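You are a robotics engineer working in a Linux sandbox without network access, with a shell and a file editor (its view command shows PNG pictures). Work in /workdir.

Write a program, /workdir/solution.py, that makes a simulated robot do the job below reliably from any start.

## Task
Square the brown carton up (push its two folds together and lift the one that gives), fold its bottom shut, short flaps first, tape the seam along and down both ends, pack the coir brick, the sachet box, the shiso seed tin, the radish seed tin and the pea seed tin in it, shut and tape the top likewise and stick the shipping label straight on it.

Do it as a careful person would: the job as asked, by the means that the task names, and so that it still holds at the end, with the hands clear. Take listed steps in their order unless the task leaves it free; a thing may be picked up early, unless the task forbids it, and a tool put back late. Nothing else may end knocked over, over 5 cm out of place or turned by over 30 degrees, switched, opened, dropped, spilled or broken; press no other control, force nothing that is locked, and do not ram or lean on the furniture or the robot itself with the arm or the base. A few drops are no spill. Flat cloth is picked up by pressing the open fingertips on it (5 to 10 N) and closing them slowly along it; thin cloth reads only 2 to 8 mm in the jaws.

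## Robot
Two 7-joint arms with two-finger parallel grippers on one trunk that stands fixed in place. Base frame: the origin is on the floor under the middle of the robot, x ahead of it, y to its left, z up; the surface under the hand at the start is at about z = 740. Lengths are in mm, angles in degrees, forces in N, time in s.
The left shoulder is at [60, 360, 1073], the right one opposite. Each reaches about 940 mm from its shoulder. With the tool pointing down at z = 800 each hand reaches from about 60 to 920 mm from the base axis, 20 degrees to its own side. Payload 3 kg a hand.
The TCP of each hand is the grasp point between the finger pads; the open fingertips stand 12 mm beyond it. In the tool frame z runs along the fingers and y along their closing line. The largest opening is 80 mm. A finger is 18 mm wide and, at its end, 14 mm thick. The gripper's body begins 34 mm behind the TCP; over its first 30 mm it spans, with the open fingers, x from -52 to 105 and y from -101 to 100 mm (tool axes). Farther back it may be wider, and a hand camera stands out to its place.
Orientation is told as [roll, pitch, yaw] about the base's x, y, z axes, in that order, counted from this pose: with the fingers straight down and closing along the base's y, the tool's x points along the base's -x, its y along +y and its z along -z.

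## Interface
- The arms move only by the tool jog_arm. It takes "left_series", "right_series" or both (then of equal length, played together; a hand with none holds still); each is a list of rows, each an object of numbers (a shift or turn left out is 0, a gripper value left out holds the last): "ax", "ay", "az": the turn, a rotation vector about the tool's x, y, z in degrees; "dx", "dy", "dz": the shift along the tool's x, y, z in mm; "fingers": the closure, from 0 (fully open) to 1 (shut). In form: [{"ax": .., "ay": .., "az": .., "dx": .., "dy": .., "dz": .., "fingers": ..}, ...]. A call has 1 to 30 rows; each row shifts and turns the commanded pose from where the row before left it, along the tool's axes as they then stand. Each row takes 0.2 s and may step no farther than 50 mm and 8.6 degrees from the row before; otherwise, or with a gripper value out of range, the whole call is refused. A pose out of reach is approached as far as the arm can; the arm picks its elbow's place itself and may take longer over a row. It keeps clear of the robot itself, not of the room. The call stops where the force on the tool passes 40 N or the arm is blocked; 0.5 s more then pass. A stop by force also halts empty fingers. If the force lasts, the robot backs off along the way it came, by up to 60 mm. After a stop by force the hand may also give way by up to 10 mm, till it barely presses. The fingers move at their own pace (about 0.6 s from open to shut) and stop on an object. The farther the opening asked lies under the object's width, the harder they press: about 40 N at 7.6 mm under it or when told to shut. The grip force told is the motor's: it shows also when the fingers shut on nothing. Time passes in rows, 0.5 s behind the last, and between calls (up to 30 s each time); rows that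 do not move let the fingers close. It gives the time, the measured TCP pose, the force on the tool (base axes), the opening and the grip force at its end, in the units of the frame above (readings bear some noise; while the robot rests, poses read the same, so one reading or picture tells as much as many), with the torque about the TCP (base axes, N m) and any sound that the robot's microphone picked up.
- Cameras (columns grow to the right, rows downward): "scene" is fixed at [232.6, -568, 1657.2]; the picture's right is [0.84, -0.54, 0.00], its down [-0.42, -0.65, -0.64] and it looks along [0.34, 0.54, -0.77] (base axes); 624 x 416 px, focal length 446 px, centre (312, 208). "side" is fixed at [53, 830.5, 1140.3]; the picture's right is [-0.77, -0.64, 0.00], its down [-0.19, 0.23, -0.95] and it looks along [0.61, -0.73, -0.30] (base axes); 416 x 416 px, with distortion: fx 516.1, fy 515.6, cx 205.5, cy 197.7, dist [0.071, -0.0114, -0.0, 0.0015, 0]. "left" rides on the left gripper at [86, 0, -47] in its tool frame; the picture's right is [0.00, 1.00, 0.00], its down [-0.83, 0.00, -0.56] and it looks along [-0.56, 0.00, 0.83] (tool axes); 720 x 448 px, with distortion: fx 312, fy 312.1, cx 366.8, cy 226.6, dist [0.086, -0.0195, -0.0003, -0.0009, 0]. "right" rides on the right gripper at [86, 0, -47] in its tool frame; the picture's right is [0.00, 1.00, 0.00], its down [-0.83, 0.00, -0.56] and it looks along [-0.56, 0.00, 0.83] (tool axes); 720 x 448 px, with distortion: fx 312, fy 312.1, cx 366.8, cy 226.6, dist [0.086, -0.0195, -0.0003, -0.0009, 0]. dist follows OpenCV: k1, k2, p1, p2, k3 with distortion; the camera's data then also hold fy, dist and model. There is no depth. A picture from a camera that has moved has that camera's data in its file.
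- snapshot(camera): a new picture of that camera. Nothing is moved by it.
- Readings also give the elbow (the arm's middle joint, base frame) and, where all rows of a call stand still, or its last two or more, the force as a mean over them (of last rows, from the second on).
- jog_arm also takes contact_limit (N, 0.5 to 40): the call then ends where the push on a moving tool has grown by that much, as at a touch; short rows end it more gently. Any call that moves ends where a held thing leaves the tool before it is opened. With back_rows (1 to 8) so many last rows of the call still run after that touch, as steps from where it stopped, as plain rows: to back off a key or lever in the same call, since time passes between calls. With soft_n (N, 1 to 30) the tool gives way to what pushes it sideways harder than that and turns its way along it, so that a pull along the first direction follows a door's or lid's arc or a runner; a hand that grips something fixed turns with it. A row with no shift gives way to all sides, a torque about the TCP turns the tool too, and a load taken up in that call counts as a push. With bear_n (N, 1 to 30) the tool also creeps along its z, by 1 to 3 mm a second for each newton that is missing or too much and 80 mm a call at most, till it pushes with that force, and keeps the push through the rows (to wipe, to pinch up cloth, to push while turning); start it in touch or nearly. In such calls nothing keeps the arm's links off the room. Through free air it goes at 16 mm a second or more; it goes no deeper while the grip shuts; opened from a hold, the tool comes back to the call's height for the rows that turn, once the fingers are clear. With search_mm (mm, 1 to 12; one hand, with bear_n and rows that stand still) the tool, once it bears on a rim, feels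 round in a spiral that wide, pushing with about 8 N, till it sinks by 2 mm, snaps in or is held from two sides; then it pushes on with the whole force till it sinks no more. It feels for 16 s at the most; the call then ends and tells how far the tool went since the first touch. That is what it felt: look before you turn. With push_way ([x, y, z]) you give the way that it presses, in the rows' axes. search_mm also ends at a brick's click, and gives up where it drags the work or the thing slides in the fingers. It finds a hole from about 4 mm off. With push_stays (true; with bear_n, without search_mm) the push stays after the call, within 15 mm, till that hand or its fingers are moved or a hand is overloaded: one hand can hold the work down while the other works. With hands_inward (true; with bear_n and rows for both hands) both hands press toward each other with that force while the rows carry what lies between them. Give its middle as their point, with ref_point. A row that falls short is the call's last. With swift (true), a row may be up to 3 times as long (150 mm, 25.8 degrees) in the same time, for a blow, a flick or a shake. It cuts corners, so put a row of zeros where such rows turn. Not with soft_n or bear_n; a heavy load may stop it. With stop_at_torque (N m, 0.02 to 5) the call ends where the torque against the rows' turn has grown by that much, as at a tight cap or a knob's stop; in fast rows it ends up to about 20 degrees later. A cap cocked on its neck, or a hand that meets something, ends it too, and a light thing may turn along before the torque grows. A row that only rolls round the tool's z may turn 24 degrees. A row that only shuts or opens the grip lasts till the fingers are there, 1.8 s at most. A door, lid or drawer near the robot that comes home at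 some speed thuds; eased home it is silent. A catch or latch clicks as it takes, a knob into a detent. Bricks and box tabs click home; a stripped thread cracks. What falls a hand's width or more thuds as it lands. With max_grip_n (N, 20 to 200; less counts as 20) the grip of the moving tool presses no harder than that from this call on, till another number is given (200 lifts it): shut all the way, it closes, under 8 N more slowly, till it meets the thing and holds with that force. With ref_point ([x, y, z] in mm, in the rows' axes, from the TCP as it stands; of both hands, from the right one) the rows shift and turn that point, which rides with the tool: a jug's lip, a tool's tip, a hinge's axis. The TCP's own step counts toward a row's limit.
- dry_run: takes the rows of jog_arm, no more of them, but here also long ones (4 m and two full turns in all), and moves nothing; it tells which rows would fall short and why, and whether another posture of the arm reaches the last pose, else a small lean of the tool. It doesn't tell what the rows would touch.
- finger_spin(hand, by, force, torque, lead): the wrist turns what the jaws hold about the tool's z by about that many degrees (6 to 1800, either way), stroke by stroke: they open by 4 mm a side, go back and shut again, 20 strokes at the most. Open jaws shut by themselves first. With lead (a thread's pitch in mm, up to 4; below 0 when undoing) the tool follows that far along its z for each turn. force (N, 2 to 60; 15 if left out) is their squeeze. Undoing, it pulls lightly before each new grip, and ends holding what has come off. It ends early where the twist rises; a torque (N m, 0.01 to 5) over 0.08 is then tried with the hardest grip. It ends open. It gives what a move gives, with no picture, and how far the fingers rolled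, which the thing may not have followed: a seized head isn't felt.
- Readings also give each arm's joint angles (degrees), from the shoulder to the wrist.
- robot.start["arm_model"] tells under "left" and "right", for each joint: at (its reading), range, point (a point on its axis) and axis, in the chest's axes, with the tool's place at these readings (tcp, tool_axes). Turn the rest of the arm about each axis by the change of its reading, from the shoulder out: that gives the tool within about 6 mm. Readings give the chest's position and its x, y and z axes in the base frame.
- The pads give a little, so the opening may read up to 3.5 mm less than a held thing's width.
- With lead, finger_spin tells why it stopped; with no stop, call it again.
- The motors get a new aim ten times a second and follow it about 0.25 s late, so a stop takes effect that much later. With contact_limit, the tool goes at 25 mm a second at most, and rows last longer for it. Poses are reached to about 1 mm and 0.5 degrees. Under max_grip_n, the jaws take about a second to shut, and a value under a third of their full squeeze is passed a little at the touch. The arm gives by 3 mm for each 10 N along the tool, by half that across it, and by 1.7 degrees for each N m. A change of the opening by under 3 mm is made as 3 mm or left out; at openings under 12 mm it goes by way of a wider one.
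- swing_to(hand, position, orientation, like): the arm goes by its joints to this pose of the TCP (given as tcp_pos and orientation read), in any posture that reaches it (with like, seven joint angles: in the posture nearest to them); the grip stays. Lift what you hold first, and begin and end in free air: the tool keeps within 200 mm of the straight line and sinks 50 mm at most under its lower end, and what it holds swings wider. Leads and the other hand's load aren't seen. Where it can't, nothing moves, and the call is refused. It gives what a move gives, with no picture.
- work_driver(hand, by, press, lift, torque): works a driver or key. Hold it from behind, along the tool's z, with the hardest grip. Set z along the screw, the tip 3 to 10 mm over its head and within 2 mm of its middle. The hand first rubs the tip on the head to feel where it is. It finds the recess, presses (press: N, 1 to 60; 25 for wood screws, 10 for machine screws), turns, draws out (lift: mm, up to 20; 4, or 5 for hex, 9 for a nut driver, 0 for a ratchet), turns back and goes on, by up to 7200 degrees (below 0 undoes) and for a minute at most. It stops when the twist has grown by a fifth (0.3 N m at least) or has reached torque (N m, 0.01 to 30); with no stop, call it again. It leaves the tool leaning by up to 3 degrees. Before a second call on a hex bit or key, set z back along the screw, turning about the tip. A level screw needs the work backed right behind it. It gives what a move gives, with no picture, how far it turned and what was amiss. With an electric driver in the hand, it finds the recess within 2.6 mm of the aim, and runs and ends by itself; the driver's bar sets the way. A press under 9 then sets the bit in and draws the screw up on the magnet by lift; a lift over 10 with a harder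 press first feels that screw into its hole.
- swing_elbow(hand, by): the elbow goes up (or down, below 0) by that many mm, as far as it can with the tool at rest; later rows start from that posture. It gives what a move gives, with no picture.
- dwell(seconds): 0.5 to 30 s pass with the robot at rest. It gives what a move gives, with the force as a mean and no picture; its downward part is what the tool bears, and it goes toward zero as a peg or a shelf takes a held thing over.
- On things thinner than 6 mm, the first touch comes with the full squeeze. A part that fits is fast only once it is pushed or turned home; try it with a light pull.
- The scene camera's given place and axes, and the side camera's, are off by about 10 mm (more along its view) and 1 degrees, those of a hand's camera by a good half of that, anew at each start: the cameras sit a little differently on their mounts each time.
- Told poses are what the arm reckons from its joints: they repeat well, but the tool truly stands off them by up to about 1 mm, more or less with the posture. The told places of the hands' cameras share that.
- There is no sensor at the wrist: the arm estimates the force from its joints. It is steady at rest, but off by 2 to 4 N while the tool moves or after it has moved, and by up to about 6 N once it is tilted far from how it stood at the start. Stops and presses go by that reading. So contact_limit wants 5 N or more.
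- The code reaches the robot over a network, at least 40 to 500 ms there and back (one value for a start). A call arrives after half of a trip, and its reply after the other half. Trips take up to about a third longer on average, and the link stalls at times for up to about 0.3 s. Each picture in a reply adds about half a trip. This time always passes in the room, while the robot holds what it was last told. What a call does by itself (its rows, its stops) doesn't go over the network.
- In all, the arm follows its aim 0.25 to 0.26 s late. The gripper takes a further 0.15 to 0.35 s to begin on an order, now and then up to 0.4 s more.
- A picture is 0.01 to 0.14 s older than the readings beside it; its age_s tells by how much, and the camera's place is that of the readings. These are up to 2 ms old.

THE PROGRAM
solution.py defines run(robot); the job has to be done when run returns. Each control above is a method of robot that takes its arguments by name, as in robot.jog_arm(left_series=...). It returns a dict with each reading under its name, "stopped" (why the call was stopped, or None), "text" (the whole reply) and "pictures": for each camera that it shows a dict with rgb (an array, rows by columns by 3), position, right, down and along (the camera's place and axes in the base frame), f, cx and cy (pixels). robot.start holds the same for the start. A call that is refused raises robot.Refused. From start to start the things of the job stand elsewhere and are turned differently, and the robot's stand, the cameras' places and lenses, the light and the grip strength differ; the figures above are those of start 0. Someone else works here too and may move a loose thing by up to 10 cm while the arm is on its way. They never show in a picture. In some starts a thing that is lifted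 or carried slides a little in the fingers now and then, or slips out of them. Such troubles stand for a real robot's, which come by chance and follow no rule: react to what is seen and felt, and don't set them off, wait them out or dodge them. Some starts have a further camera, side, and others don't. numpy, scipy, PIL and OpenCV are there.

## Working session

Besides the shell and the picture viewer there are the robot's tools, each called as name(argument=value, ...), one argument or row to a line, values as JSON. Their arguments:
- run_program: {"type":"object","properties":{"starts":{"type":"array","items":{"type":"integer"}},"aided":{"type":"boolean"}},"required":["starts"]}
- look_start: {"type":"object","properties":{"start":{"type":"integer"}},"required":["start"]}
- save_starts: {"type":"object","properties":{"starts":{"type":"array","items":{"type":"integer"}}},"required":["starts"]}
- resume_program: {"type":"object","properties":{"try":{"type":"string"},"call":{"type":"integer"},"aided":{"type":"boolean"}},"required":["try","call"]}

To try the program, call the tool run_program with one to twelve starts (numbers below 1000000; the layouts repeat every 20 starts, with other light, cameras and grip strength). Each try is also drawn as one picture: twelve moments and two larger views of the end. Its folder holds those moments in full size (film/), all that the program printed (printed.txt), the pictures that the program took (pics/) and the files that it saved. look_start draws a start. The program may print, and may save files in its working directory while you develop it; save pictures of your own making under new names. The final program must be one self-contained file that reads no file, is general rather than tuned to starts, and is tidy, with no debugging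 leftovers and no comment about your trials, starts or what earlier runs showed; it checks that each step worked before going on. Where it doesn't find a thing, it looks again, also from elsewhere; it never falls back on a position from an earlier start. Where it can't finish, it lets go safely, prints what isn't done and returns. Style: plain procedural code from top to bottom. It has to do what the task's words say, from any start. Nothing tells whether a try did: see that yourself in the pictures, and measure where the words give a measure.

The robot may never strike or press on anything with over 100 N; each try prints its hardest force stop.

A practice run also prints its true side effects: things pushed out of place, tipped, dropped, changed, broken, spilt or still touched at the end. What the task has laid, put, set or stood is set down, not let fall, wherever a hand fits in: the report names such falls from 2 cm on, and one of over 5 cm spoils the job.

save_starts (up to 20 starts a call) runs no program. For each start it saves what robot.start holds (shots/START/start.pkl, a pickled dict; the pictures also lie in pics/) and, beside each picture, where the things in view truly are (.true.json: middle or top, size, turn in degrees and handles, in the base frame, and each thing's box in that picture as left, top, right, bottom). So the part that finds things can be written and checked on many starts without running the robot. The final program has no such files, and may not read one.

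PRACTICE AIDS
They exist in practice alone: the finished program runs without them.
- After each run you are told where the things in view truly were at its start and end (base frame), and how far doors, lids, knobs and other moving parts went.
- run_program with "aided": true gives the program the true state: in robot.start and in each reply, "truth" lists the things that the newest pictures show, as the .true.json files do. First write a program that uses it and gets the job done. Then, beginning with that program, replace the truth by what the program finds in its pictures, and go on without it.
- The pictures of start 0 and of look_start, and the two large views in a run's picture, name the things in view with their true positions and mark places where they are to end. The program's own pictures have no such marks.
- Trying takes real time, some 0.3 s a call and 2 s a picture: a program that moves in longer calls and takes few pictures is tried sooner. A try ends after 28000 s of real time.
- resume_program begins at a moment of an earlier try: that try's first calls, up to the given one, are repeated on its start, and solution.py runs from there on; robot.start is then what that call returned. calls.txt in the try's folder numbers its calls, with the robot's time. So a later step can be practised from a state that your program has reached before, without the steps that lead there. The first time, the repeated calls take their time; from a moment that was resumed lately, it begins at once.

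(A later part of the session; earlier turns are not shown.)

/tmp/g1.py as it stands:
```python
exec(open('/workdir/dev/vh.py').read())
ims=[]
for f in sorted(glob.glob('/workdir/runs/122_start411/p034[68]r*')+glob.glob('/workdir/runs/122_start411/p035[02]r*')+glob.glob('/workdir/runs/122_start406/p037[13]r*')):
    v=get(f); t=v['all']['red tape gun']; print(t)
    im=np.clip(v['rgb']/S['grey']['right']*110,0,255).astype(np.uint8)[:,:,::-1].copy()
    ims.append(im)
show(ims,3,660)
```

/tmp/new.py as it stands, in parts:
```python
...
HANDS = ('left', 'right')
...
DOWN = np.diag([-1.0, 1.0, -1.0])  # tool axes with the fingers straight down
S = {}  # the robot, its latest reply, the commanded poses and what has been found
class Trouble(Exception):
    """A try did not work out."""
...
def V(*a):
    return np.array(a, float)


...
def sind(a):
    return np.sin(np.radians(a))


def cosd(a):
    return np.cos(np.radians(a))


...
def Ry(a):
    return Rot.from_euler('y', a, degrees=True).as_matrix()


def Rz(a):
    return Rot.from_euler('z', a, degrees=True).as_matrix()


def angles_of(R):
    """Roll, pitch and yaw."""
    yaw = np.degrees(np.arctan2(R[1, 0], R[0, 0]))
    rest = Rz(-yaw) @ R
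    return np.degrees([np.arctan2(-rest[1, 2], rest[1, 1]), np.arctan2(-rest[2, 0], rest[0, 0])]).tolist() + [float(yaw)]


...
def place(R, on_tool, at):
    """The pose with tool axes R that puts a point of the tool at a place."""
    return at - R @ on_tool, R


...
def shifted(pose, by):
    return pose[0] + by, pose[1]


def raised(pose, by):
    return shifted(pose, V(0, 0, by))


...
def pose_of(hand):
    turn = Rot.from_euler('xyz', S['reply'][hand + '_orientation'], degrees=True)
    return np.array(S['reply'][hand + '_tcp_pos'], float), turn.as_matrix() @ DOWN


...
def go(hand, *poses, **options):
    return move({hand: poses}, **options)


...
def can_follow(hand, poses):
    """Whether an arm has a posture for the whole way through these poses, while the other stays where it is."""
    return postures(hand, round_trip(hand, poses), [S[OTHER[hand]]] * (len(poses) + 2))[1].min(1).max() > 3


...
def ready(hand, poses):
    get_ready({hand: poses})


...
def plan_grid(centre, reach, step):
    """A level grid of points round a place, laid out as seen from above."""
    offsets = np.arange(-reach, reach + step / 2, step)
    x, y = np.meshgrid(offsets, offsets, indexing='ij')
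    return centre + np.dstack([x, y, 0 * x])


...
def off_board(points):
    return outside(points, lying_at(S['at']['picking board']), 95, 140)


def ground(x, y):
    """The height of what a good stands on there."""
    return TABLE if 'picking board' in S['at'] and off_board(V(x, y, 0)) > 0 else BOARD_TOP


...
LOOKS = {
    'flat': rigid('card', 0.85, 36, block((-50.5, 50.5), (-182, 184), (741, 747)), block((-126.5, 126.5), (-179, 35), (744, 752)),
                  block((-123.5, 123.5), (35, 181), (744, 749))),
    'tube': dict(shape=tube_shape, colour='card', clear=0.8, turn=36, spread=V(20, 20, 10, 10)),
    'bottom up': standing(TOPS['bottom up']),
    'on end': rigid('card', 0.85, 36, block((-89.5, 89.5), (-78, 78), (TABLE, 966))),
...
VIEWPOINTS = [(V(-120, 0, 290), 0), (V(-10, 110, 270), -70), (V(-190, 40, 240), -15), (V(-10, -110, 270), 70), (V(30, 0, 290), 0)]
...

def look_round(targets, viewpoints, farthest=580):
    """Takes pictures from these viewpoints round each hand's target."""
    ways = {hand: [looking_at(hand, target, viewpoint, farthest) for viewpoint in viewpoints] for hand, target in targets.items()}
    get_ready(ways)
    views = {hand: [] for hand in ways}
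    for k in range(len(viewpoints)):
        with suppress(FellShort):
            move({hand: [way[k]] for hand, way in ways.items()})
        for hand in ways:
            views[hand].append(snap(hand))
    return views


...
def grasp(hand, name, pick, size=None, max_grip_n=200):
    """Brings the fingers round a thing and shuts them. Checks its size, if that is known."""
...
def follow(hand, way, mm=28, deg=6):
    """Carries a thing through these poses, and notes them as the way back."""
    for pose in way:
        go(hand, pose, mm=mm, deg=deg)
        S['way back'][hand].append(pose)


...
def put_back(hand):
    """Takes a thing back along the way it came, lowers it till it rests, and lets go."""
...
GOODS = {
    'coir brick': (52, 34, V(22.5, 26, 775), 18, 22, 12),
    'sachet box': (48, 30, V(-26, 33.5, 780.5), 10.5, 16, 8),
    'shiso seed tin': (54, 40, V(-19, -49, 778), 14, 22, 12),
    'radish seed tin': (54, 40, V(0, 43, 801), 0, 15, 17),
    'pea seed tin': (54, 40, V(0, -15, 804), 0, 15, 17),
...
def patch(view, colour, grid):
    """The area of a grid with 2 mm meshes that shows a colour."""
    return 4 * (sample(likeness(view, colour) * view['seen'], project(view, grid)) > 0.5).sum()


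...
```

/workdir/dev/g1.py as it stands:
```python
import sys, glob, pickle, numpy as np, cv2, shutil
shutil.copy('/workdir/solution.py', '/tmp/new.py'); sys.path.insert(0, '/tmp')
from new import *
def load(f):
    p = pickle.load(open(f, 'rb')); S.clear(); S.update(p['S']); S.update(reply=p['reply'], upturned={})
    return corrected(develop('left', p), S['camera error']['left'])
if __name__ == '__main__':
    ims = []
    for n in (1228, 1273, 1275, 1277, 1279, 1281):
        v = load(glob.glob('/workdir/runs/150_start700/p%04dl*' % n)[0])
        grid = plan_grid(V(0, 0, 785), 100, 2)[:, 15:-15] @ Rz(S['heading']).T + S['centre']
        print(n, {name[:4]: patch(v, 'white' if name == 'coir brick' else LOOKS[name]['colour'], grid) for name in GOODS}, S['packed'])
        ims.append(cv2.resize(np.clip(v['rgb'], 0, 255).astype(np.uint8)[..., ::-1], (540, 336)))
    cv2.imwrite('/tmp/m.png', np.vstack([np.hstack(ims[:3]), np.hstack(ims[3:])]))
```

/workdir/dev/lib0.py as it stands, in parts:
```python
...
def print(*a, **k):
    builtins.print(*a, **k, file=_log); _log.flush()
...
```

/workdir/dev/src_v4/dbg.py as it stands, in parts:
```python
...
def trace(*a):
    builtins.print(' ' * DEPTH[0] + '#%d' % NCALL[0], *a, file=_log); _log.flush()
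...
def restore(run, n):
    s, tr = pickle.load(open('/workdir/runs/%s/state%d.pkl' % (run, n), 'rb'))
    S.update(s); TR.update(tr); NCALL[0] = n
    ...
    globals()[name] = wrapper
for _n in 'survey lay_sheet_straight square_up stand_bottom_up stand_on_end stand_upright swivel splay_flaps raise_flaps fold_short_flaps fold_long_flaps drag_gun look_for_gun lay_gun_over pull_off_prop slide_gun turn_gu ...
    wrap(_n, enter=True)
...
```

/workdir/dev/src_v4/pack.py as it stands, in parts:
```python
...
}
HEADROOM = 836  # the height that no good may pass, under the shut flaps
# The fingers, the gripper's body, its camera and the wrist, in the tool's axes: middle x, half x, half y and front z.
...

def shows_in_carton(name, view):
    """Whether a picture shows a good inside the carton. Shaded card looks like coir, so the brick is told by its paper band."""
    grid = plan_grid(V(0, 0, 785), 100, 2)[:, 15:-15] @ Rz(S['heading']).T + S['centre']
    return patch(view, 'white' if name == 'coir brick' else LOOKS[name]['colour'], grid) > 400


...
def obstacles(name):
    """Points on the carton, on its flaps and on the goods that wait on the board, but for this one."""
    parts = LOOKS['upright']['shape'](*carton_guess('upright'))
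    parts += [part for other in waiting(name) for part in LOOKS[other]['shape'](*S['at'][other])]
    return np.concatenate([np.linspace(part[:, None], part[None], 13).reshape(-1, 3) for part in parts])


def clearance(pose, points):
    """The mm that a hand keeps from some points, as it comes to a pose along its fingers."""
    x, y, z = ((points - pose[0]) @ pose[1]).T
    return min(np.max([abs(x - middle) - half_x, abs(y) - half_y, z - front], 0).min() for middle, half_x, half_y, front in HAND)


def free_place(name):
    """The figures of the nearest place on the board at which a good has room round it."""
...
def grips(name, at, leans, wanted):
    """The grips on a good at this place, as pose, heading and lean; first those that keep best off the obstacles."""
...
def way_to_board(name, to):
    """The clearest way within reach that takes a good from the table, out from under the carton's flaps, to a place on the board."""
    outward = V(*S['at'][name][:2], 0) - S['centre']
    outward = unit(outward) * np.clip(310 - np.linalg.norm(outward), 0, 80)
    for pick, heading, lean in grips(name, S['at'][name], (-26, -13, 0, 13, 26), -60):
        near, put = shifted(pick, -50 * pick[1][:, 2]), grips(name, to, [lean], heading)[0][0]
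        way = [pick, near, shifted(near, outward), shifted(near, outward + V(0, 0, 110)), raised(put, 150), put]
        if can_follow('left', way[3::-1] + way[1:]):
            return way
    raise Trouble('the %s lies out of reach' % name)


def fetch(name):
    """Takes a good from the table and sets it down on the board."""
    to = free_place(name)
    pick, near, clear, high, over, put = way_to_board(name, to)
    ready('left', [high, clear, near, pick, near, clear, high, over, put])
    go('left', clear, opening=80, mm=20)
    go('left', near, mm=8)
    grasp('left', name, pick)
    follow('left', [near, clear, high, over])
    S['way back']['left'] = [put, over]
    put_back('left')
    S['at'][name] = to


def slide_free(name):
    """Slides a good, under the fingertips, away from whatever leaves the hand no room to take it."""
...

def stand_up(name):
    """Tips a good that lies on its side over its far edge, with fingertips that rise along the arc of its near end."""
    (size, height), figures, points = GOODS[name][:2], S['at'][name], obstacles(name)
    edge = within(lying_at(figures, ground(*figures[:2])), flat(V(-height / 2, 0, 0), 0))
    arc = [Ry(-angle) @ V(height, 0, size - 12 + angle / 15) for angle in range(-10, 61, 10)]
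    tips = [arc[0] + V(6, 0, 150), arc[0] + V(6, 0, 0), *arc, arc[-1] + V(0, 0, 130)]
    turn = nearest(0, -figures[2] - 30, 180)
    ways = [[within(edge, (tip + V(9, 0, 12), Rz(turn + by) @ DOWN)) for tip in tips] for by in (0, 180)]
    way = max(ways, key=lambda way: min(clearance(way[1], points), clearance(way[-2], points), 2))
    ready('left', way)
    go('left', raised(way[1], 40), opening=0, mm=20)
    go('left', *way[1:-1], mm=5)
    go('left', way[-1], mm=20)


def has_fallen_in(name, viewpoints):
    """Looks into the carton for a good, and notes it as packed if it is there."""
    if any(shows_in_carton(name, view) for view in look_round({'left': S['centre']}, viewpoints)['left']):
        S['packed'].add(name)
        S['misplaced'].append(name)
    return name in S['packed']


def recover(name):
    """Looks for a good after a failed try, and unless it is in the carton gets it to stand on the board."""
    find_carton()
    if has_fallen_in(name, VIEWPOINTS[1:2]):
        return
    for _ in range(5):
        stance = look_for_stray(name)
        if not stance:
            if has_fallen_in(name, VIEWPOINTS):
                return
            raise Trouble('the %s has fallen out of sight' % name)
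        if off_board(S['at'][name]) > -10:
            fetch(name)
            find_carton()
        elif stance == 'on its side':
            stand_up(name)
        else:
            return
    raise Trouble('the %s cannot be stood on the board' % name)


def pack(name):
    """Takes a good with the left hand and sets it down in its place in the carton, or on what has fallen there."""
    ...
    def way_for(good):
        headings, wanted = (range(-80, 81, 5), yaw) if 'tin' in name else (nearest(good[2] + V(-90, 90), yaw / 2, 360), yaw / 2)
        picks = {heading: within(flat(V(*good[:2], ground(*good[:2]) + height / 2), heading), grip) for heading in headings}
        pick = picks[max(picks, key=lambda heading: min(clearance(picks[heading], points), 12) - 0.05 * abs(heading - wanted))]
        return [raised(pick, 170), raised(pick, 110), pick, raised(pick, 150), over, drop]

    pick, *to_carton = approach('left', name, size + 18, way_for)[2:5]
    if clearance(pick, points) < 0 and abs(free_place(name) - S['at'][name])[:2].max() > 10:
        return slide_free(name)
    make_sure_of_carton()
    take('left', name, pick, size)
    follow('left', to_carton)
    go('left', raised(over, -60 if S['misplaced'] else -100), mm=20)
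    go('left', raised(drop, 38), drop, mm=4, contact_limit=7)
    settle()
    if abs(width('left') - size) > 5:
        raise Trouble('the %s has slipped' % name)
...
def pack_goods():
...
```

View /tmp/m.png

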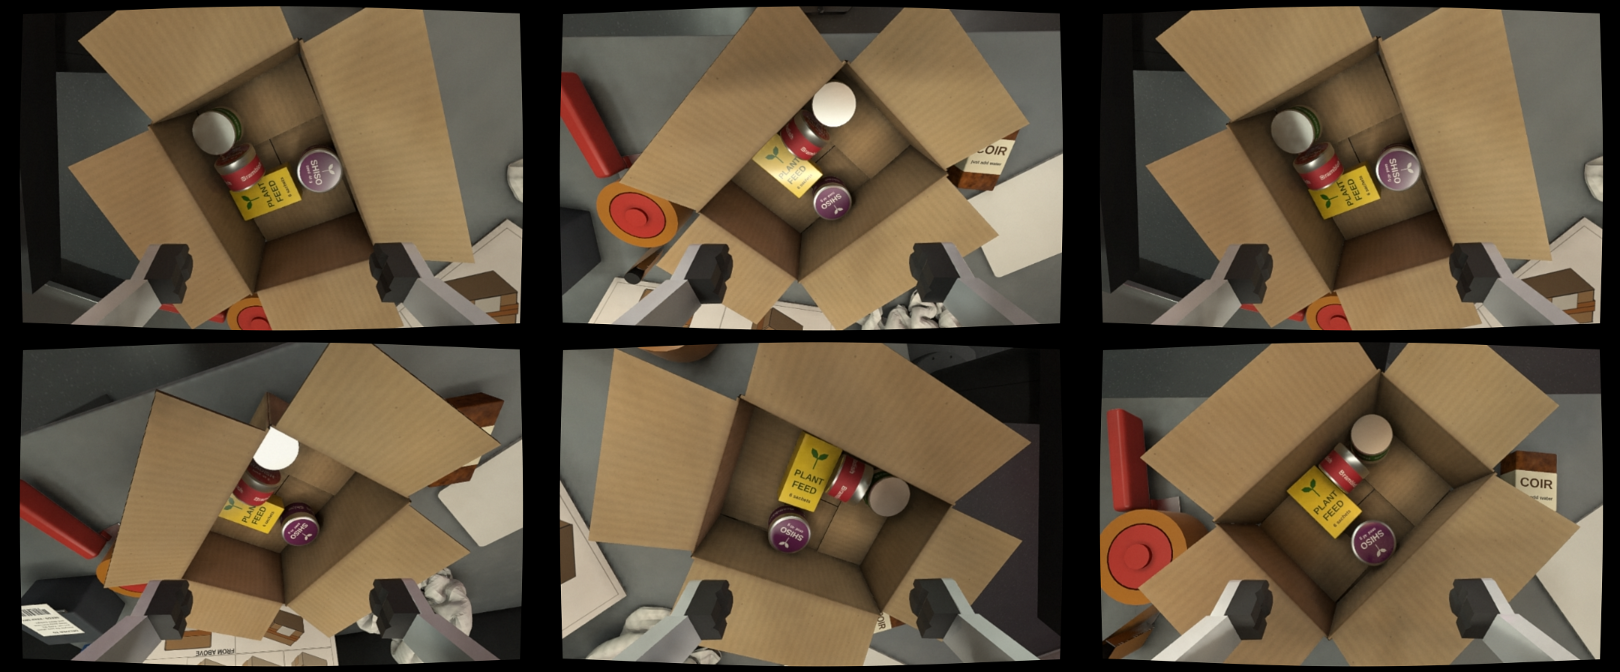

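```bash
cd /workdir/dev; cat > g2.py <<'EOF'
from g1 import *
import collections
res = collections.defaultdict(list)
for f in sorted(glob.glob('/workdir/runs/1[345]*_start*/p*l_pack.pkl')):
    try: v = load(f)
    except Exception as e: continue
    grid = plan_grid(V(0, 0, 785), 100, 2)[:, 15:-15] @ Rz(S['heading']).T + S['centre']
    todo = [n for n in GOODS if n not in S['packed']][1:]
    for n in todo: res[n, len(S['packed'])].append(patch(v, LOOKS[n]['colour'], grid))
for k in sorted(res): print(k, len(res[k]), np.percentile(res[k], [50, 90, 100]))
EOF
timeout 500 python3 g2.py
```

```text
('pea seed tin', 0) 38 [ 0.  0. 56.]
('pea seed tin', 1) 38 [60. 76. 84.]
('pea seed tin', 2) 37 [56.  69.6 76. ]
('pea seed tin', 3) 38 [  28.    49.2 2608. ]
('radish seed tin', 0) 38 [0. 0. 0.]
('radish seed tin', 1) 38 [ 0.  0. 48.]
('radish seed tin', 2) 37 [  36.   84. 1432.]
('sachet box', 0) 38 [   0.    0. 3372.]
('shiso seed tin', 0) 38 [0. 0. 0.]
('shiso seed tin', 1) 38 [   0.    0. 1684.]
```

```bash
cd /workdir; grep -n "TROUBLE\|DROP" runs/150_start709/log.txt | cut -c1-230 | head -8; ls runs/150_start709/p0[56]*s_* | head; cd dev; cat > g3.py <<'EOF'
from g1 import *
ims = []
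for d, lo, hi in (('709', int(sys.argv[1]), int(sys.argv[2])), ('700', 575, 610)):
    for f in sorted(glob.glob('/workdir/runs/150_start%s/p*' % d)):
        b = f.split('/')[-1]
        if b.endswith('pkl') and lo <= int(b[1:5]) <= hi and ('look_round' in b or b[5] == 's'):
            im = pickle.load(open(f, 'rb'))['rgb'][..., ::-1]
            if b[5] == 's': im = im[40:240, 120:440]
            im = cv2.resize(im, (400, 250)); cv2.putText(im, d + b[:6], (4, 16), 0, .55, (0, 255, 255), 1); ims.append(im)
while len(ims) % 4: ims.append(0 * ims[0])
cv2.imwrite('/tmp/m.png', np.vstack([np.hstack(ims[i:i + 4]) for i in range(0, len(ims), 4)]))
EOF
```

```text
76: #526 DROP coir brick 192.76417006012548 at [-177.1   94.4  935.6]
77: #530 TROUBLE dropped [('pack', 1774), ('dropping', 2077)] L [485.7  85.2 935.6] [ 0.3 -2.8  0.2] R [ 517.4 -340.  1075. ] [-2.1 -1.2 -0.6]
86:  #568 TROUBLE the fingers did not pass round the coir brick [('fetch', 1689), ('grasp', 868), ('reach_round', 863)] L [462.9 150.4 787.7] [ 0.5 -1.5  2.6] R [ 517.  -338.9 1075. ] [-2.1 -0.7 -1.4]
95:  #605 TROUBLE the fingers did not pass round the coir brick [('fetch', 1689), ('grasp', 868), ('reach_round', 863)] L [463.7 150.2 788.1] [ 1.1 -0.8  4.2] R [ 517.  -339.1 1075. ] [-1.8 -3.2 -2.2]
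104:  #641 TROUBLE the fingers did not pass round the coir brick [('fetch', 1689), ('grasp', 868), ('reach_round', 863)] L [463.6 149.5 787.9] [ 0.  -2.1  2.7] R [ 517.  -339.3 1075. ] [-1.3 -1.1 -3.7]
113:  #677 TROUBLE the fingers did not pass round the coir brick [('fetch', 1689), ('grasp', 868), ('reach_round', 863)] L [464.7 150.3 787.7] [ 0.6 -1.8  0.5] R [ 517.1 -339.3 1075. ] [-3.  -0.5 -1.1]
122:  #713 TROUBLE the fingers did not pass round the coir brick [('fetch', 1689), ('grasp', 868), ('reach_round', 863)] L [464.  148.7 787.6] [ 0.7 -2.   1.6] R [ 517.2 -339.3 1075. ] [-2.  -1.5 -0.2]
131:  #749 TROUBLE the fingers did not pass round the coir brick [('fetch', 1689), ('grasp', 868), ('reach_round', 863)] L [463.4 149.4 787.9] [ 2.4 -2.6  1.8] R [ 517.  -339.3 1075. ] [-2.5 -1.1 -0.7]
runs/150_start709/p0530s_dropping.pkl
runs/150_start709/p0531s_get_in.pkl
runs/150_start709/p0569s_recover.pkl
runs/150_start709/p0606s_recover.pkl
runs/150_start709/p0642s_recover.pkl
runs/150_start709/p0678s_recover.pkl
```

```bash
cd /workdir/dev; python3 g3.py 535 570; sed -n 78,86p ../runs/150_start709/log.txt | cut -c1-260
```

```text
#531 let_go t=914
#535 recover coir brick t=920
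 #542 carton upright [ 537.  -109.1  -47.1   -0.5  -64.4  -67.3  -72.3  -71.6] true [480.0, -163.0, 792.0] 133.0/90 baT=-66 frT=-68 leT=-72 riT=-72
 #546 in carton False []
 #559 stray upright [463.  150.7  28.9] q 0.33 true {'centre': [462.0, 150.0, 762.0], 'yaw': -152.0, 'tilt': 171} local [-240.7  122.8    0. ]
 #559 fetch coir brick t=954
  #559 grip [ -0.  -0. -61.] [ -0.  -0. -68.] clear -5 21
  #568 ["stopped in row 10 (left hand): the force on the tool changed by as much as was asked; the commanded pose now lies on the row's line, as far along as the tool go"]
  #568 TROUBLE the fingers did not pass round the coir brick [('fetch', 1689), ('grasp', 868), ('reach_round', 863)] L [462.9 150.4 787.7] [ 0.5 -1.5  2.6] R [ 517.  -338.9 1075. ] [-2.1 -0.7 -1.4]
```

View /tmp/m.png

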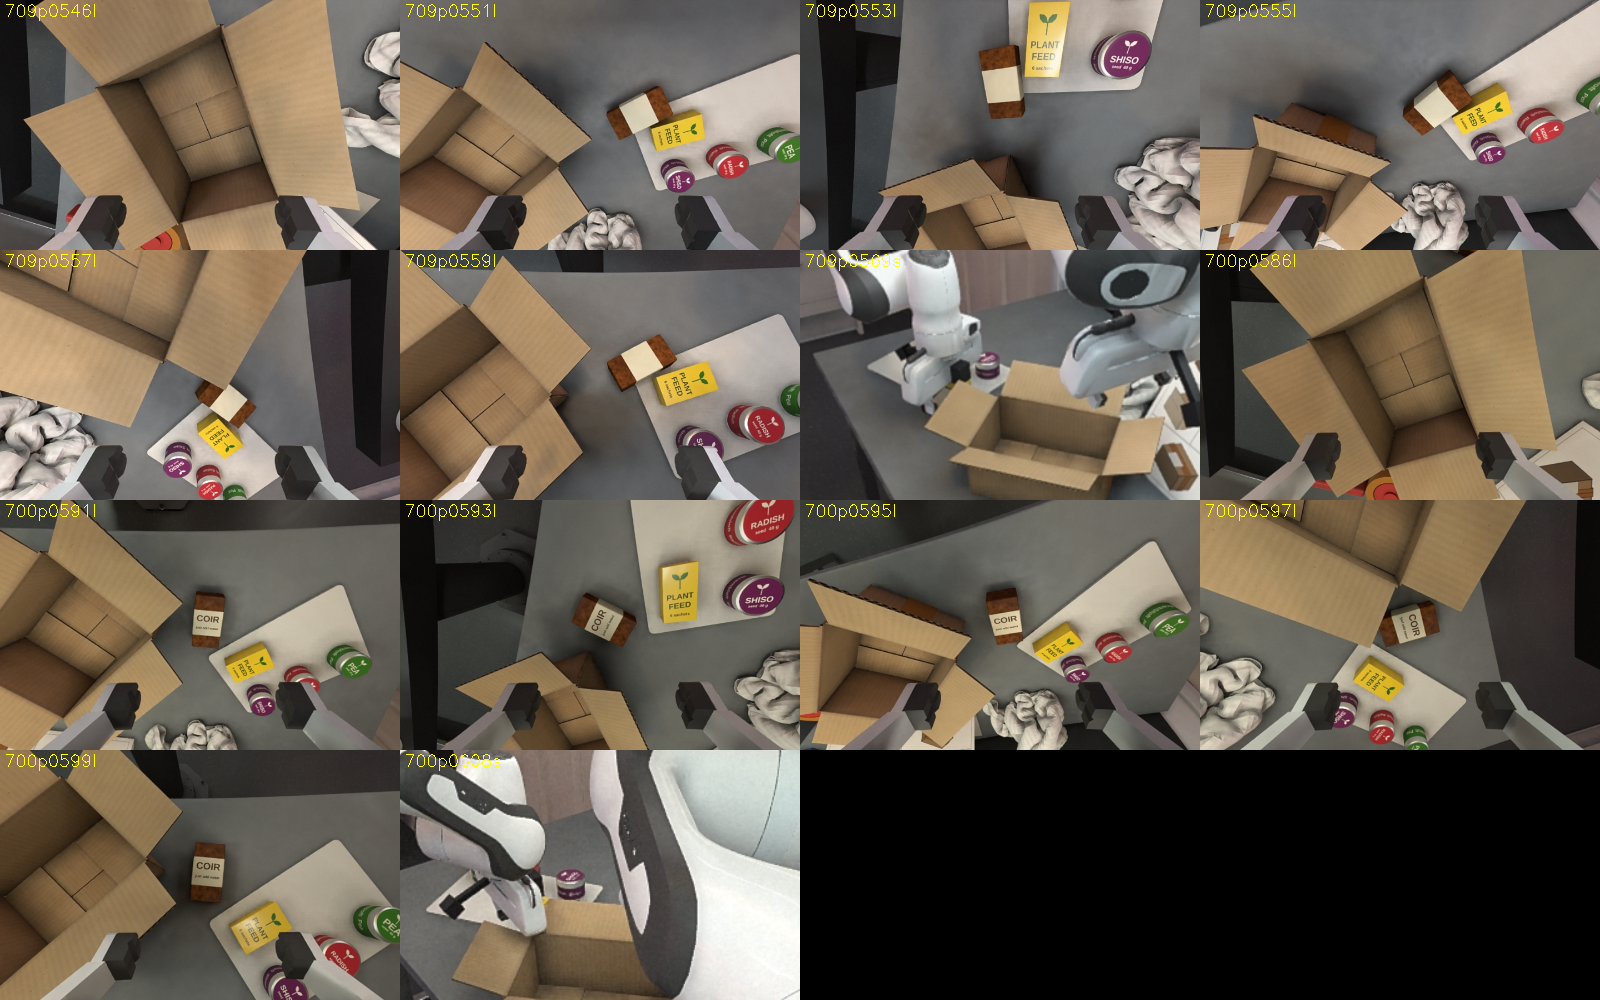

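```bash
cd /workdir/dev; sed -n 120,201p src/core.py; grep -n "def off_board" -A12 src/shapes.py; grep -n "def ground" -A5 src/shapes.py; grep -n "def can_follow" -B12 -A8 src/arm.py; grep -n "bear_n" src/*.py | head; sed -n 60,112p src/dbg.py | cut -c1-200
```

```text
    n = max(np.linalg.norm(b[0] - a[0]) / mm, np.degrees(np.linalg.norm(turn_between(a, b))) / deg, 1)
    return np.arange(1, np.ceil(n) + 1) / np.ceil(n)


# ---------------------------------------------------------------- moving

def act(control, **arguments):
    try:
        S['reply'] = getattr(S['robot'], control)(**arguments)
    except S['robot'].Refused as refusal:
        raise Trouble(refusal)
    return S['reply']


def pose_of(hand):
    turn = Rot.from_euler('xyz', S['reply'][hand + '_orientation'], degrees=True)
    return np.array(S['reply'][hand + '_tcp_pos'], float), turn.as_matrix() @ DOWN


def force(hand):
    return np.array(S['reply'][hand + '_force'], float)


def width(hand):
    return S['reply'][hand + '_gripper_width']


def joints(hand):
    return np.array(S['reply'][hand + '_joint angles'], float)


def row(a, b):
    shift, turn = a[1].T @ (b[0] - a[0]), np.degrees(turn_between(a, b))
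    return dict(zip(('dx', 'dy', 'dz', 'ax', 'ay', 'az'), map(float, [*shift, *turn])))


def move(ways, mm=40, deg=8, opening=None, **options):
    """Takes each hand in ways through its list of poses, all in step. Tells whether a touch ended the move."""
    poses = {hand: [S[hand]] for hand in ways}
    for aims in zip(*ways.values()):
        legs = {hand: (poses[hand][-1], aim) for hand, aim in zip(ways, aims)}
        steps = max((fractions(*leg, mm, deg) for leg in legs.values()), key=len)
        for hand, leg in legs.items():
            poses[hand] += [between(*leg, t) for t in steps]
    rows = {hand: [row(a, b) for a, b in zip(way, way[1:])] for hand, way in poses.items()}
    if opening is not None:
        for hand in rows:
            rows[hand][0]['fingers'] = 1 - opening / 80
    count = min(map(len, rows.values()))
    batch = int(np.ceil(count / np.ceil(count / 30)))
    for i in range(0, count, batch):
        reply = act('jog_arm', **{hand + '_series': rows[hand][i:i + batch] for hand in rows}, **options)
        if reply['stopped'] or 'out of reach' in reply['text']:
            for hand in ways:
                S[hand] = pose_of(hand)
                if hand + ' hand out of reach' in reply['text']:
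                    S['dead ends'][hand].append(joints(hand))
            if not reply['stopped']:
                raise FellShort('a hand fell short of its aim')
            if 'contact_limit' in options and 'left the tool' not in reply['stopped']:
                return True
            raise Trouble(reply['stopped'])
    for hand, way in poses.items():
        S[hand] = way[-1]
    return False


def go(hand, *poses, **options):
    return move({hand: poses}, **options)


def both(pairs, **options):
    """Takes the two hands through a list of (left, right) poses."""
    return move(dict(zip(HANDS, zip(*pairs))), **options)


def set_opening(hands, opening):
    act('jog_arm', **{hand + '_series': [{'fingers': 1 - opening / 80}] for hand in hands})


def settle():
    act('jog_arm', left_series=[{}] * 3, right_series=[{}] * 3)
32:def off_board(points):
33-    return outside(points, lying_at(S['at']['picking board']), 95, 140)
34-
35-
36-def ground(x, y):
37-    """The height of what a good stands on there."""
38-    return TABLE if 'picking board' in S['at'] and off_board(V(x, y, 0)) > 0 else BOARD_TOP
39-
40-
41-def rigid(colour, clear, turn, *parts, height=lambda x, y: 0):
42-    """A thing of one colour that lies level; clear is the share of its outline that stands out, turn how far it may be turned."""
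43-    def shape(x, y, heading):
44-        return laid(parts, x, y, heading, height(x, y))
36:def ground(x, y):
37-    """The height of what a good stands on there."""
38-    return TABLE if 'picking board' in S['at'] and off_board(V(x, y, 0)) > 0 else BOARD_TOP
39-
40-
41-def rigid(colour, clear, turn, *parts, height=lambda x, y: 0):
159-        if not plans:
160-            break
161-        merit, halts, free = max(plans, key=lambda plan: plan[0])
162-        if free > -10 and all(swing(hand, q) for q in halts):
163-            break
164-    go(hand, poses[0])
165-
166-
167-def round_trip(hand, poses):
168-    return [aside(hand, poses[0]), *poses, aside(hand, poses[-1])]
169-
170-
171:def can_follow(hand, poses):
172-    """Whether an arm has a posture for the whole way through these poses, while the other stays where it is."""
173-    return postures(hand, round_trip(hand, poses), [S[OTHER[hand]]] * (len(poses) + 2))[1].min(1).max() > 3
174-
175-
176-def get_ready(ways):
177-    """Brings each hand in ways through free air to the first of its poses, so that it can follow them all."""
178-    with suppress(FellShort):
179-        withdraw(*ways)
            raise
        finally: DEPTH[0] -= enter
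        if after: after(r, n, *a, **k)
        return r
    globals()[name] = wrapper
for _n in 'survey lay_sheet_straight square_up stand_bottom_up stand_on_end stand_upright swivel splay_flaps raise_flaps fold_short_flaps fold_long_flaps drag_gun look_for_gun lay_gun_over pull_off_pr
    wrap(_n, enter=True)
Q = [0]
QS = []
def _q(r, n, *a, **k): Q[0] = r[0]; QS.append(round(float(r[0]), 2))
wrap('locate', _q)
_locate = locate
def locate(thing, guess, views, reach=130):
    r = _locate(thing, guess, views, reach)
    if reach == 60 and thing['colour'] != 'pale': trace('close look', thing['colour'], 'q %.2f' % r[0], r[1] - guess)
    return r
wrap('locate_carton', lambda r, n, *a: r[0] < .75 and (r[2] == S['form'] and 0 or trace('low', r[2], '%.2f' % r[0])))
wrap('find_carton', lambda r, n, *a: n != NCALL[0] and trace('carton', S['form'], carton_guess(S['form']), true_carton()))
def _found(r, n, hand, name, *a):
    t = TR.get({'tape gun': 'red tape gun', 'label': 'shipping label'}.get(name, name)); f = S['at'][name]
    e = t and V(*(f[:2] - t['centre'][:2]), 0 if 'tin' in name else nearest(f[2] - t['yaw'] - 90 * (name == 'label'), 0, 180))
    trace('found', name, 'q %.2f' % Q[0], f, 'err', e)
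wrap('find', _found)
wrap('fit_all', lambda r, n, things, *a: len(things) > 1 and trace('calibrated', r[1][a[1][0]['hand']], '%.2f' % r[2]))
wrap('taped_share', lambda r, n, *a: r > 0 and r < 1 and trace('taped share %.2f' % r))
wrap('feel_for', lambda r, n, *a: trace('felt', r, force('right'), 'FL', force('left')))
wrap('slide_of_label', lambda r, n, *a: trace('slide', r, 'q %.2f' % Q[0]))
wrap('is_labelled', lambda r, n: trace('labelled', r, 'q %.2f' % Q[0], TR.get('shipping label') and {k: TR['shipping label'][k] for k in ('centre', 'yaw', 'tilt')}))
def _packed(r, n, name, view):
    box = flat(S['centre'], S['heading'] - S['skew'] + 180)
    trace('in carton', r, [(m[:4], (box[1].T @ (V(*TR[m]['centre']) - box[0])).round().tolist(), TR[m]['tilt']) for m in GOODS if m in SEEN and TR[m]['centre'][1] < box[0][1] + 110])
wrap('shows_in_carton', _packed)
wrap('look_for_stray', lambda r, n, name: trace('stray', r, S['at'][name], 'q %.2f' % Q[0], 'true', {k: TR[name][k] for k in ('centre', 'yaw', 'tilt')}, 'local', Rz(-S['heading']) @ (V(*S['at'][name][
_fit = fit
def fit(*a):
    r = _fit(*a); QS.append(round(float(r[0]), 2)); return r
wrap('look_for_gun', lambda r, n: trace('gun', r, sorted(QS[-48:][1::2])[::-1][:24:3], 'true', 'red tape gun' in TR and [TR['red tape gun'][k] for k in ('centre', 'yaw', 'tilt')]))
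wrap('way_to_board', lambda r, n, name, *a: trace('grip', np.round(angles_of(r[0][1] @ DOWN)), np.round(angles_of(r[-1][1] @ DOWN)), 'clear %.0f %.0f' % (clearance(r[0], obstacles(name)), clearance(r[
_postures = postures
def postures(hand, poses, others, q=None):
    r = _postures(hand, poses, others, q)
    if q is None and r[1].min(1).max() < 3: trace('tight', hand, '%.0f/%d' % (r[1].min(1).max(), r[1][r[1].min(1).argmax()].argmin()))
    return r
_run = run
def run(robot):
    spy = Spy(robot); t0 = _time.process_time()
    try:
        if 'trial' in globals():
            begin(spy); note(robot.start); trial()
        else: _run(spy)
    except Exception as e:
        trace('CRASH', ''.join(traceback.format_exc().splitlines(True)[-9:]))
    trace('END t=%.0f cpu %.0f' % (S['reply']['clock'], _time.process_time() - t0))
```

```bash
cd /workdir/dev; cat > /tmp/e.py <<'EOF'
import sys; sys.path.insert(0, '/workdir/dev')
from ed import *
import os; os.chdir('/workdir/dev')
p = open('src/pack.py').read()
def rep(old, new):
    global p
    assert p.count(old) == 1, old
    p = p.replace(old, new)
rep('''def shows_in_carton(name, view):
''', '''def shows_in_carton(name, view, least=400):
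''')
rep("LOOKS[name]['colour'], grid) > 400", "LOOKS[name]['colour'], grid) > least")
rep('''def has_fallen_in(name, viewpoints):
    """Looks into the carton for a good, and notes it as packed if it is there."""
    if any(shows_in_carton(name, view) for''', '''def has_fallen_in(name, viewpoints, least=400):
    """Looks into the carton for so many square mm of a good, and notes it as packed if it is there."""
    if any(shows_in_carton(name, view, least) for''')
rep("if has_fallen_in(name, VIEWPOINTS):", "if has_fallen_in(name, VIEWPOINTS, least=130):")
rep("HEADROOM = 836", "LEANS = (-26, -13, 0, 13, 26)  # the leans of the hand at a good on the table\nHEADROOM = 836")
rep("grips(name, S['at'][name], (-26, -13, 0, 13, 26), -60)", "grips(name, S['at'][name], LEANS, -60)")
a, b = p.index('def fetch(name):'), p.index('def stand_up(name):')
p = p[:a] + '''def room_on_table(name):
    """The figures of a place near a good at which the hand has room for it, and to which it can slide past the board."""
    def merit(to):
        berth = min(np.linalg.norm(points[points[:, 2] < 800, :2] - to[:2], axis=1).min(), 50)
        return min(clearance(grips(name, to, LEANS, -60)[0][0], points), 15) + berth + min(off_board(to), off_board(at), 45)

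    at, points = S['at'][name], obstacles(name)
    places = [at + reach * V(cosd(way), sind(way), 0) for reach in (35, 70) for way in range(0, 360, 30)]
    return max((to for to in places if to[0] > min(at[0], S['at']['label'][0] - 230)), key=merit)


def way_to_slide(name, to):
    """The clearest way within reach on which shut fingertips come down on a good, take it to a place and leave it."""
    at, points = S['at'][name], obstacles(name)
    top, shift = V(*at[:2], ground(*at[:2]) + GOODS[name][1]), V(*(to - at)[:2], 0)
    presses = [(place(Rz(heading) @ Ry(lean) @ DOWN, V(0, 0, 12), top), lean) for lean in LEANS for heading in range(-135, 46, 15)]
    for press, _ in sorted(presses, key=lambda press: abs(press[1]) - clearance(press[0], points[points[:, 2] > 800])):
        back = -150 * press[1][:, 2]
        way = [shifted(press, back), press, shifted(press, shift), shifted(press, shift + back)]
        if can_follow('left', way):
            return way
    raise Trouble('the %s lies out of reach' % name)


def slide(name, to):
    """Slides a good, under the fingertips, away from whatever leaves the hand no room to take it."""
    over, first, last, away = way_to_slide(name, to)
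    ready('left', [over, first, last, away])
    go('left', raised(first, 40), opening=0, mm=20)
    go('left', raised(first, -5), mm=3, contact_limit=7)
    rise = S['left'][0][2] - first[0][2] - 3
    go('left', raised(first, rise), raised(last, rise), raised(last, rise + 15), mm=4)
    go('left', away)
    S['at'][name] = V(*to[:2], S['at'][name][2])


def fetch(name):
    """Takes a good from the table and sets it down on the board. Where the hand finds no room, slides it free instead."""
    to = free_place(name)
    pick, near, clear, high, over, put = way_to_board(name, to)
    ready('left', [high, clear, near, pick, near, clear, high, over, put])
    go('left', clear, opening=80, mm=20)
    go('left', near, mm=8)
    if go('left', pick, mm=4, contact_limit=12):
        go('left', near, clear, high, mm=20)
        return slide(name, room_on_table(name))
    grasp('left', name, pick)
    follow('left', [near, clear, high, over])
    S['way back']['left'] = [put, over]
    put_back('left')
    S['at'][name] = to


''' + p[b:]
rep("return slide_free(name)", "return slide(name, free_place(name))")
open('src/pack.py', 'w').write(p)
EOF
python3 /tmp/e.py; grep -c slide_free src/dbg.py; sed -i 's/slide_free/slide/' src/dbg.py; grep -n "def slide\|[^_]slide *=" src/*.py; ./mk.sh final; python3 lint.py
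cat > g4.py <<'EOF'
from g1 import *
import time
np.set_printoptions(precision=0, suppress=True, linewidth=200)
model = pickle.load(open('/workdir/shots/0/start.pkl', 'rb'))['arm_model']
for d, n, at in (('709', 559, V(463, 150.7, 28.9)), ('700', 599, None)):
    load(glob.glob('/workdir/runs/150_start%s/p%04dl*' % (d, n))[0]); S['model'] = model
    S['at'] = pickle.load(open('/workdir/runs/150_start%s/state%d.pkl' % (d, n), 'rb'))[0]['at']
    name = 'coir brick'; t = time.time(); at = S['at'][name]
    to = room_on_table(name); pts = obstacles(name); w = way_to_slide(name, to)
    print(d, at, '->', to, 'board', off_board(at), off_board(to), 'grip clear', clearance(grips(name, at, LEANS, -60)[0][0], pts), clearance(grips(name, to, LEANS, -60)[0][0], pts),
          'press', angles_of(w[1][1] @ DOWN), clearance(w[1], pts[pts[:, 2] > 800]), clearance(w[2], pts[pts[:, 2] > 800]), 'label', S['at']['label'], '%.1f s' % (time.time() - t))
EOF
python3 g4.py
```

```text
1
src/label.py:5:def pinch(label, along, up, back=0, slide=(0, 0, 0)):
src/label.py:40:def slide_of_label(patch, along, up):
src/label.py:63:    slide = slide_of_label(patch, arc[0][0], arc[0][1] + 30)
src/pack.py:147:def slide(name, to):
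src/tape.py:135:def slide_gun(gun, side):
ok
unused global run
{'dead ends': 2, 'chest': 1, 'bottom up': 1, 'upright': 2, 'flat': 1, 'label': 1}
undefined set()
1979 lines; longest 135 ; over 140: 0
709 [463. 151.  29.] -> [463. 116.  29.] board 8.712541048442972 22.084584758666736 grip clear -4.7551521989533425 17.222579363211636 press [2.5206005859306533e-16, -26.0, -75.0] 68.43339670410163 51.6497999356767 label [ 523. -549.    0.] 0.3 s
700 [534. 201.  84.] -> [534. 271.  84.] board 73.78389008876815 36.14457904219756 grip clear -20.31198873045335 15.51822943335442 press [-0.0, -26.0, -89.99999999999999] 38.75828894446296 78.98931085293535 label [ 639. -456.  -11.] 0.3 s
```

```bash
cd /workdir/dev; sed -i "s/def slide(name, to)/def slide_good(name, to)/; s/return slide(name,/return slide_good(name,/; s/range(-135, 46, 15)/range(-90, 46, 15)/; s/key=lambda press: abs(press\[1\]) - clearance(press\[0\], points\[points\[:, 2\] > 800\]))/key=lambda press: abs(press[1]) \/ 3 - min(clearance(press[0], points[points[:, 2] > 800]), 30))/" src/pack.py; grep -n "sorted(presses" src/pack.py; grep -o " slide .\{0,20\}" src/dbg.py | head -3; sed -i "/^for _n in/s/ slide / slide_good /" src/dbg.py; grep "recover coir" ../runs/150_start700/log.txt | head -2; sed -n 533,537p ../runs/150_start709/calls.txt
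cat > src/t1.py <<'EOF'
def trial():
    run, n = ("150_start709", 535) if S['left'][0][1] < 140 else ("150_start700", 575)
    restore(run, n); S['seen at'] = None; S['upturned'] = {}
    for hand in HANDS: S[hand] = pose_of(hand)
    S['astray'].add('coir brick')
    for name in list(GOODS)[2:]: S['packed'].add(name)
    try: pack_goods()
    except Failure as f: trace('FAILED', f)
EOF
./mk.sh t1.py; ls ../runs/150_start700/state57*
```

```text
139:    for press, _ in sorted(presses, key=lambda press: abs(press[1]) / 3 - min(clearance(press[0], points[points[:, 2] > 800]), 30)):
 slide stand_up stick_label
#575 recover coir brick t=989
#610 recover coir brick t=1045
533 916.9 s jog_arm
534 918.1 s jog_arm
535 919.5 s jog_arm
536 920.6 s jog_arm
537 923.9 s jog_arm
ok
../runs/150_start700/state571.pkl
../runs/150_start700/state575.pkl
```

resume_program(
  try="150_start700",
  call=575,
  aided=true,
)

```text
start 700: the program ran to its end; ended at 1002 s after 11 calls; force stops 0; side effects: kit coir was dropped, not set down; coir brick was let fall 15 cm into its place; picture: runs/152_start700/film.png
truly, at the start (base frame, mm): brown carton middle [589.0, 55.0, 742.0], turned -93.0 degrees; coir brick middle [550.0, 404.0, 763.0], turned 35.0 degrees; brown carton inside top [545.0, 57.0, 818.0], turned -93.0 degrees; sachet box middle [625.0, 286.0, 761.0], turned 28.0 degrees; shiso seed tin middle [716.0, 318.0, 766.0], turned 24.0 degrees; radish seed tin middle [667.0, 395.0, 766.0], turned 34.0 degrees; pea seed tin middle [617.0, 473.0, 766.0], turned 44.0 degrees; shipping label middle [639.0, -456.0, 815.0], turned -101.0 degrees; brown carton back bottom flap middle [492.0, -89.0, 751.0], turned to 0.0 degrees (shut 90.0,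 open 0.0); brown carton right bottom flap middle [493.0, -125.0, 744.0], turned to -0.0 degrees (shut 90.0, open 0.0); brown carton back wall middle [580.0, -95.0, 751.0], turned to 178.0 degrees (shut 90.0, open 0.0); brown carton right wall middle [578.0, -130.0, 744.0], turned to 2.0 degrees (shut 90.0, open 0.0); picking board middle [626.0, 370.0, 743.0], turned 32.0 degrees; red tape gun middle [574.0, -287.0, 769.0], turned 9.0 degrees; brown carton back top flap middle [669.0, -100.0, 751.0], turned to 0.0 degrees (shut 90.0, open 0.0); brown carton front bottom flap middle [501.0, 60.0, 742.0], turned to 0.0 degrees (shut 90.0, open 0.0)
truly, at the end (base frame, mm): brown carton middle [493.0, -68.0, 792.0], turned 132.0 degrees; coir brick middle [533.0, 202.0, 757.0], turned 84.0 degrees; brown carton inside top [550.0, -17.0, 748.0], turned 132.0 degrees; sachet box middle [625.0, 286.0, 761.0], turned 28.0 degrees; shiso seed tin middle [716.0, 318.0, 766.0], turned 24.0 degrees; radish seed tin middle [667.0, 395.0, 766.0], turned 34.0 degrees; pea seed tin middle [617.0, 473.0, 766.0], turned 44.0 degrees; shipping label middle [639.0, -456.0, 815.0], turned -101.0 degrees; brown carton back top flap middle [627.0, 63.0, 859.0], turned to -65.4 degrees (shut 90.0, open 0.0); brown carton right top flap middle [446.0, 94.0, 851.0], turned to -72.4 degrees (shut 90.0, open 0.0); brown carton front top flap middle [467.0, -92.0, 858.0], turned to -67.1 degrees (shut 90.0, open 0.0); brown carton back wall middle [602.0, 40.0, 792.0], turned to 92.5 degrees (shut 90.0, open 0.0); brown carton right wall middle [472.0, 68.0, 792.0], turned to 87.5 degrees (shut 90.0, open 0.0); brown carton left top flap middle [649.0, -122.0, 851.0], turned to -72.5 degrees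 (shut 90.0, open 0.0); brown carton left wall middle [623.0, -97.0, 792.0], turned to 87.5 degrees (shut 90.0, open 0.0); brown carton back bottom flap middle [574.0, 14.0, 742.0], turned to 90.0 degrees (shut 90.0, open 0.0)
truly, parts that move: brown carton back bottom flap turns from 90 (shut) to 0 (open) degrees: 0 at the start, -90.2 to 90.3 on the way, 90 at the end; brown carton right bottom flap turns from 90 (shut) to 0 (open) degrees: -0 at the start, -0 to 151.3 on the way, 89.8 at the end; brown carton back wall turns from 90 (shut) to 0 (open) degrees: 178 at the start, 45 to 178 on the way, 92.5 at the end; brown carton right wall turns from 90 (shut) to 0 (open) degrees: 2 at the start, 2 to 135 on the way, 87.5 at the end; brown carton back top flap turns from 90 (shut) to 0 (open) degrees: 0 at the start, -114.8 to 1.1 on the way, -65.4 at the end; brown carton front bottom flap turns from 90 (shut) to 0 (open) degrees: 0 at the start, -88.7 to 90.3 on the way, 90.1 at the end; brown carton left bottom flap turns from 90 (shut) to 0 (open) degrees: 0 at the start, 0 to 150.3 on the way, 89.8 at the end; brown carton left wall turns from 90 (shut) to 0 (open) degrees: 2 at the start, 2 to 135 on the way, 87.5 at the end
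```

resume_program(
  try="150_start709",
  call=535,
  aided=true,
)

```text
start 709: the program ran to its end; ended at 933 s after 11 calls; force stops 0; side effects: kit coir was dropped, not set down; coir brick was let fall 15 cm into its place; picture: runs/153_start709/film.png
truly, at the start (base frame, mm): brown carton middle [460.0, -45.0, 742.0], turned -90.0 degrees; coir brick middle [443.0, 349.0, 763.0], turned 25.0 degrees; brown carton inside top [415.0, -45.0, 818.0], turned -90.0 degrees; sachet box middle [496.0, 220.0, 761.0], turned 18.0 degrees; shiso seed tin middle [591.0, 235.0, 766.0], turned 14.0 degrees; radish seed tin middle [556.0, 320.0, 766.0], turned 24.0 degrees; pea seed tin middle [521.0, 406.0, 766.0], turned 34.0 degrees; shipping label middle [522.0, -550.0, 815.0], turned -90.0 degrees; brown carton back top flap middle [549.0, -195.0, 751.0], turned to 0.0 degrees (shut 90.0, open 0.0); brown carton back wall middle [460.0, -195.0, 751.0], turned to 178.0 degrees (shut 90.0, open 0.0); brown carton front top flap middle [549.0, -45.0, 742.0], turned to 0.0 degrees (shut 90.0, open 0.0); brown carton left top flap middle [545.0, -10.0, 748.0], turned to 0.0 degrees (shut 90.0, open 0.0); brown carton left wall middle [460.0, -10.0, 748.0], turned to 2.0 degrees (shut 90.0, open 0.0); brown carton right wall middle [460.0, -230.0, 744.0], turned to 2.0 degrees (shut 90.0, open 0.0); brown carton back bottom flap middle [371.0, -195.0, 751.0], turned to 0.0 degrees (shut 90.0, open 0.0); picking board middle [512.0, 302.0, 743.0], turned 22.0 degrees
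truly, at the end (base frame, mm): brown carton middle [480.0, -163.0, 792.0], turned 133.0 degrees; coir brick middle [462.0, 150.0, 762.0], turned -152.0 degrees; brown carton inside top [537.0, -111.0, 748.0], turned 133.0 degrees; sachet box middle [496.0, 220.0, 761.0], turned 18.0 degrees; shiso seed tin middle [591.0, 235.0, 766.0], turned 14.0 degrees; radish seed tin middle [556.0, 320.0, 766.0], turned 24.0 degrees; pea seed tin middle [521.0, 406.0, 766.0], turned 34.0 degrees; shipping label middle [522.0, -550.0, 815.0], turned -90.0 degrees; brown carton back top flap middle [617.0, -33.0, 859.0], turned to -65.9 degrees (shut 90.0, open 0.0); brown carton right top flap middle [435.0, -1.0, 851.0], turned to -72.1 degrees (shut 90.0, open 0.0); brown carton back wall middle [591.0, -57.0, 792.0], turned to 91.1 degrees (shut 90.0, open 0.0); brown carton front top flap middle [454.0, -187.0, 858.0], turned to -67.5 degrees (shut 90.0, open 0.0); brown carton right wall middle [460.0, -27.0, 792.0], turned to 88.9 degrees (shut 90.0, open 0.0); brown carton left top flap middle [636.0, -218.0, 851.0], turned to -71.5 degrees (shut 90.0, open 0.0); brown carton left wall middle [611.0, -192.0, 792.0], turned to 88.9 degrees (shut 90.0, open 0.0); brown carton back bottom flap middle [563.0, -83.0, 742.0], turned to 90.0 degrees (shut 90.0, open 0.0)
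truly, parts that move: brown carton back top flap turns from 90 (shut) to 0 (open) degrees: 0 at the start, -115.5 to 1.3 on the way, -65.9 at the end; brown carton back wall turns from 90 (shut) to 0 (open) degrees: 178 at the start, 45 to 178 on the way, 91.1 at the end; brown carton front top flap turns from 90 (shut) to 0 (open) degrees: 0 at the start, -118.1 to 0.9 on the way, -67.5 at the end; brown carton left top flap turns from 90 (shut) to 0 (open) degrees: 0 at the start, -124.4 to 0 on the way, -71.5 at the end; brown carton left wall turns from 90 (shut) to 0 (open) degrees: 2 at the start, 2 to 135 on the way, 88.9 at the end; brown carton right wall turns from 90 (shut) to 0 (open) degrees: 2 at the start, 2 to 135 on the way, 88.9 at the end; brown carton back bottom flap turns from 90 (shut) to 0 (open) degrees: 0 at the start, -88.6 to 90.3 on the way, 90 at the end; brown carton right bottom flap turns from 90 (shut) to 0 (open) degrees: -0 at the start, -0 to 150.7 on the way, 89.8 at the end
```

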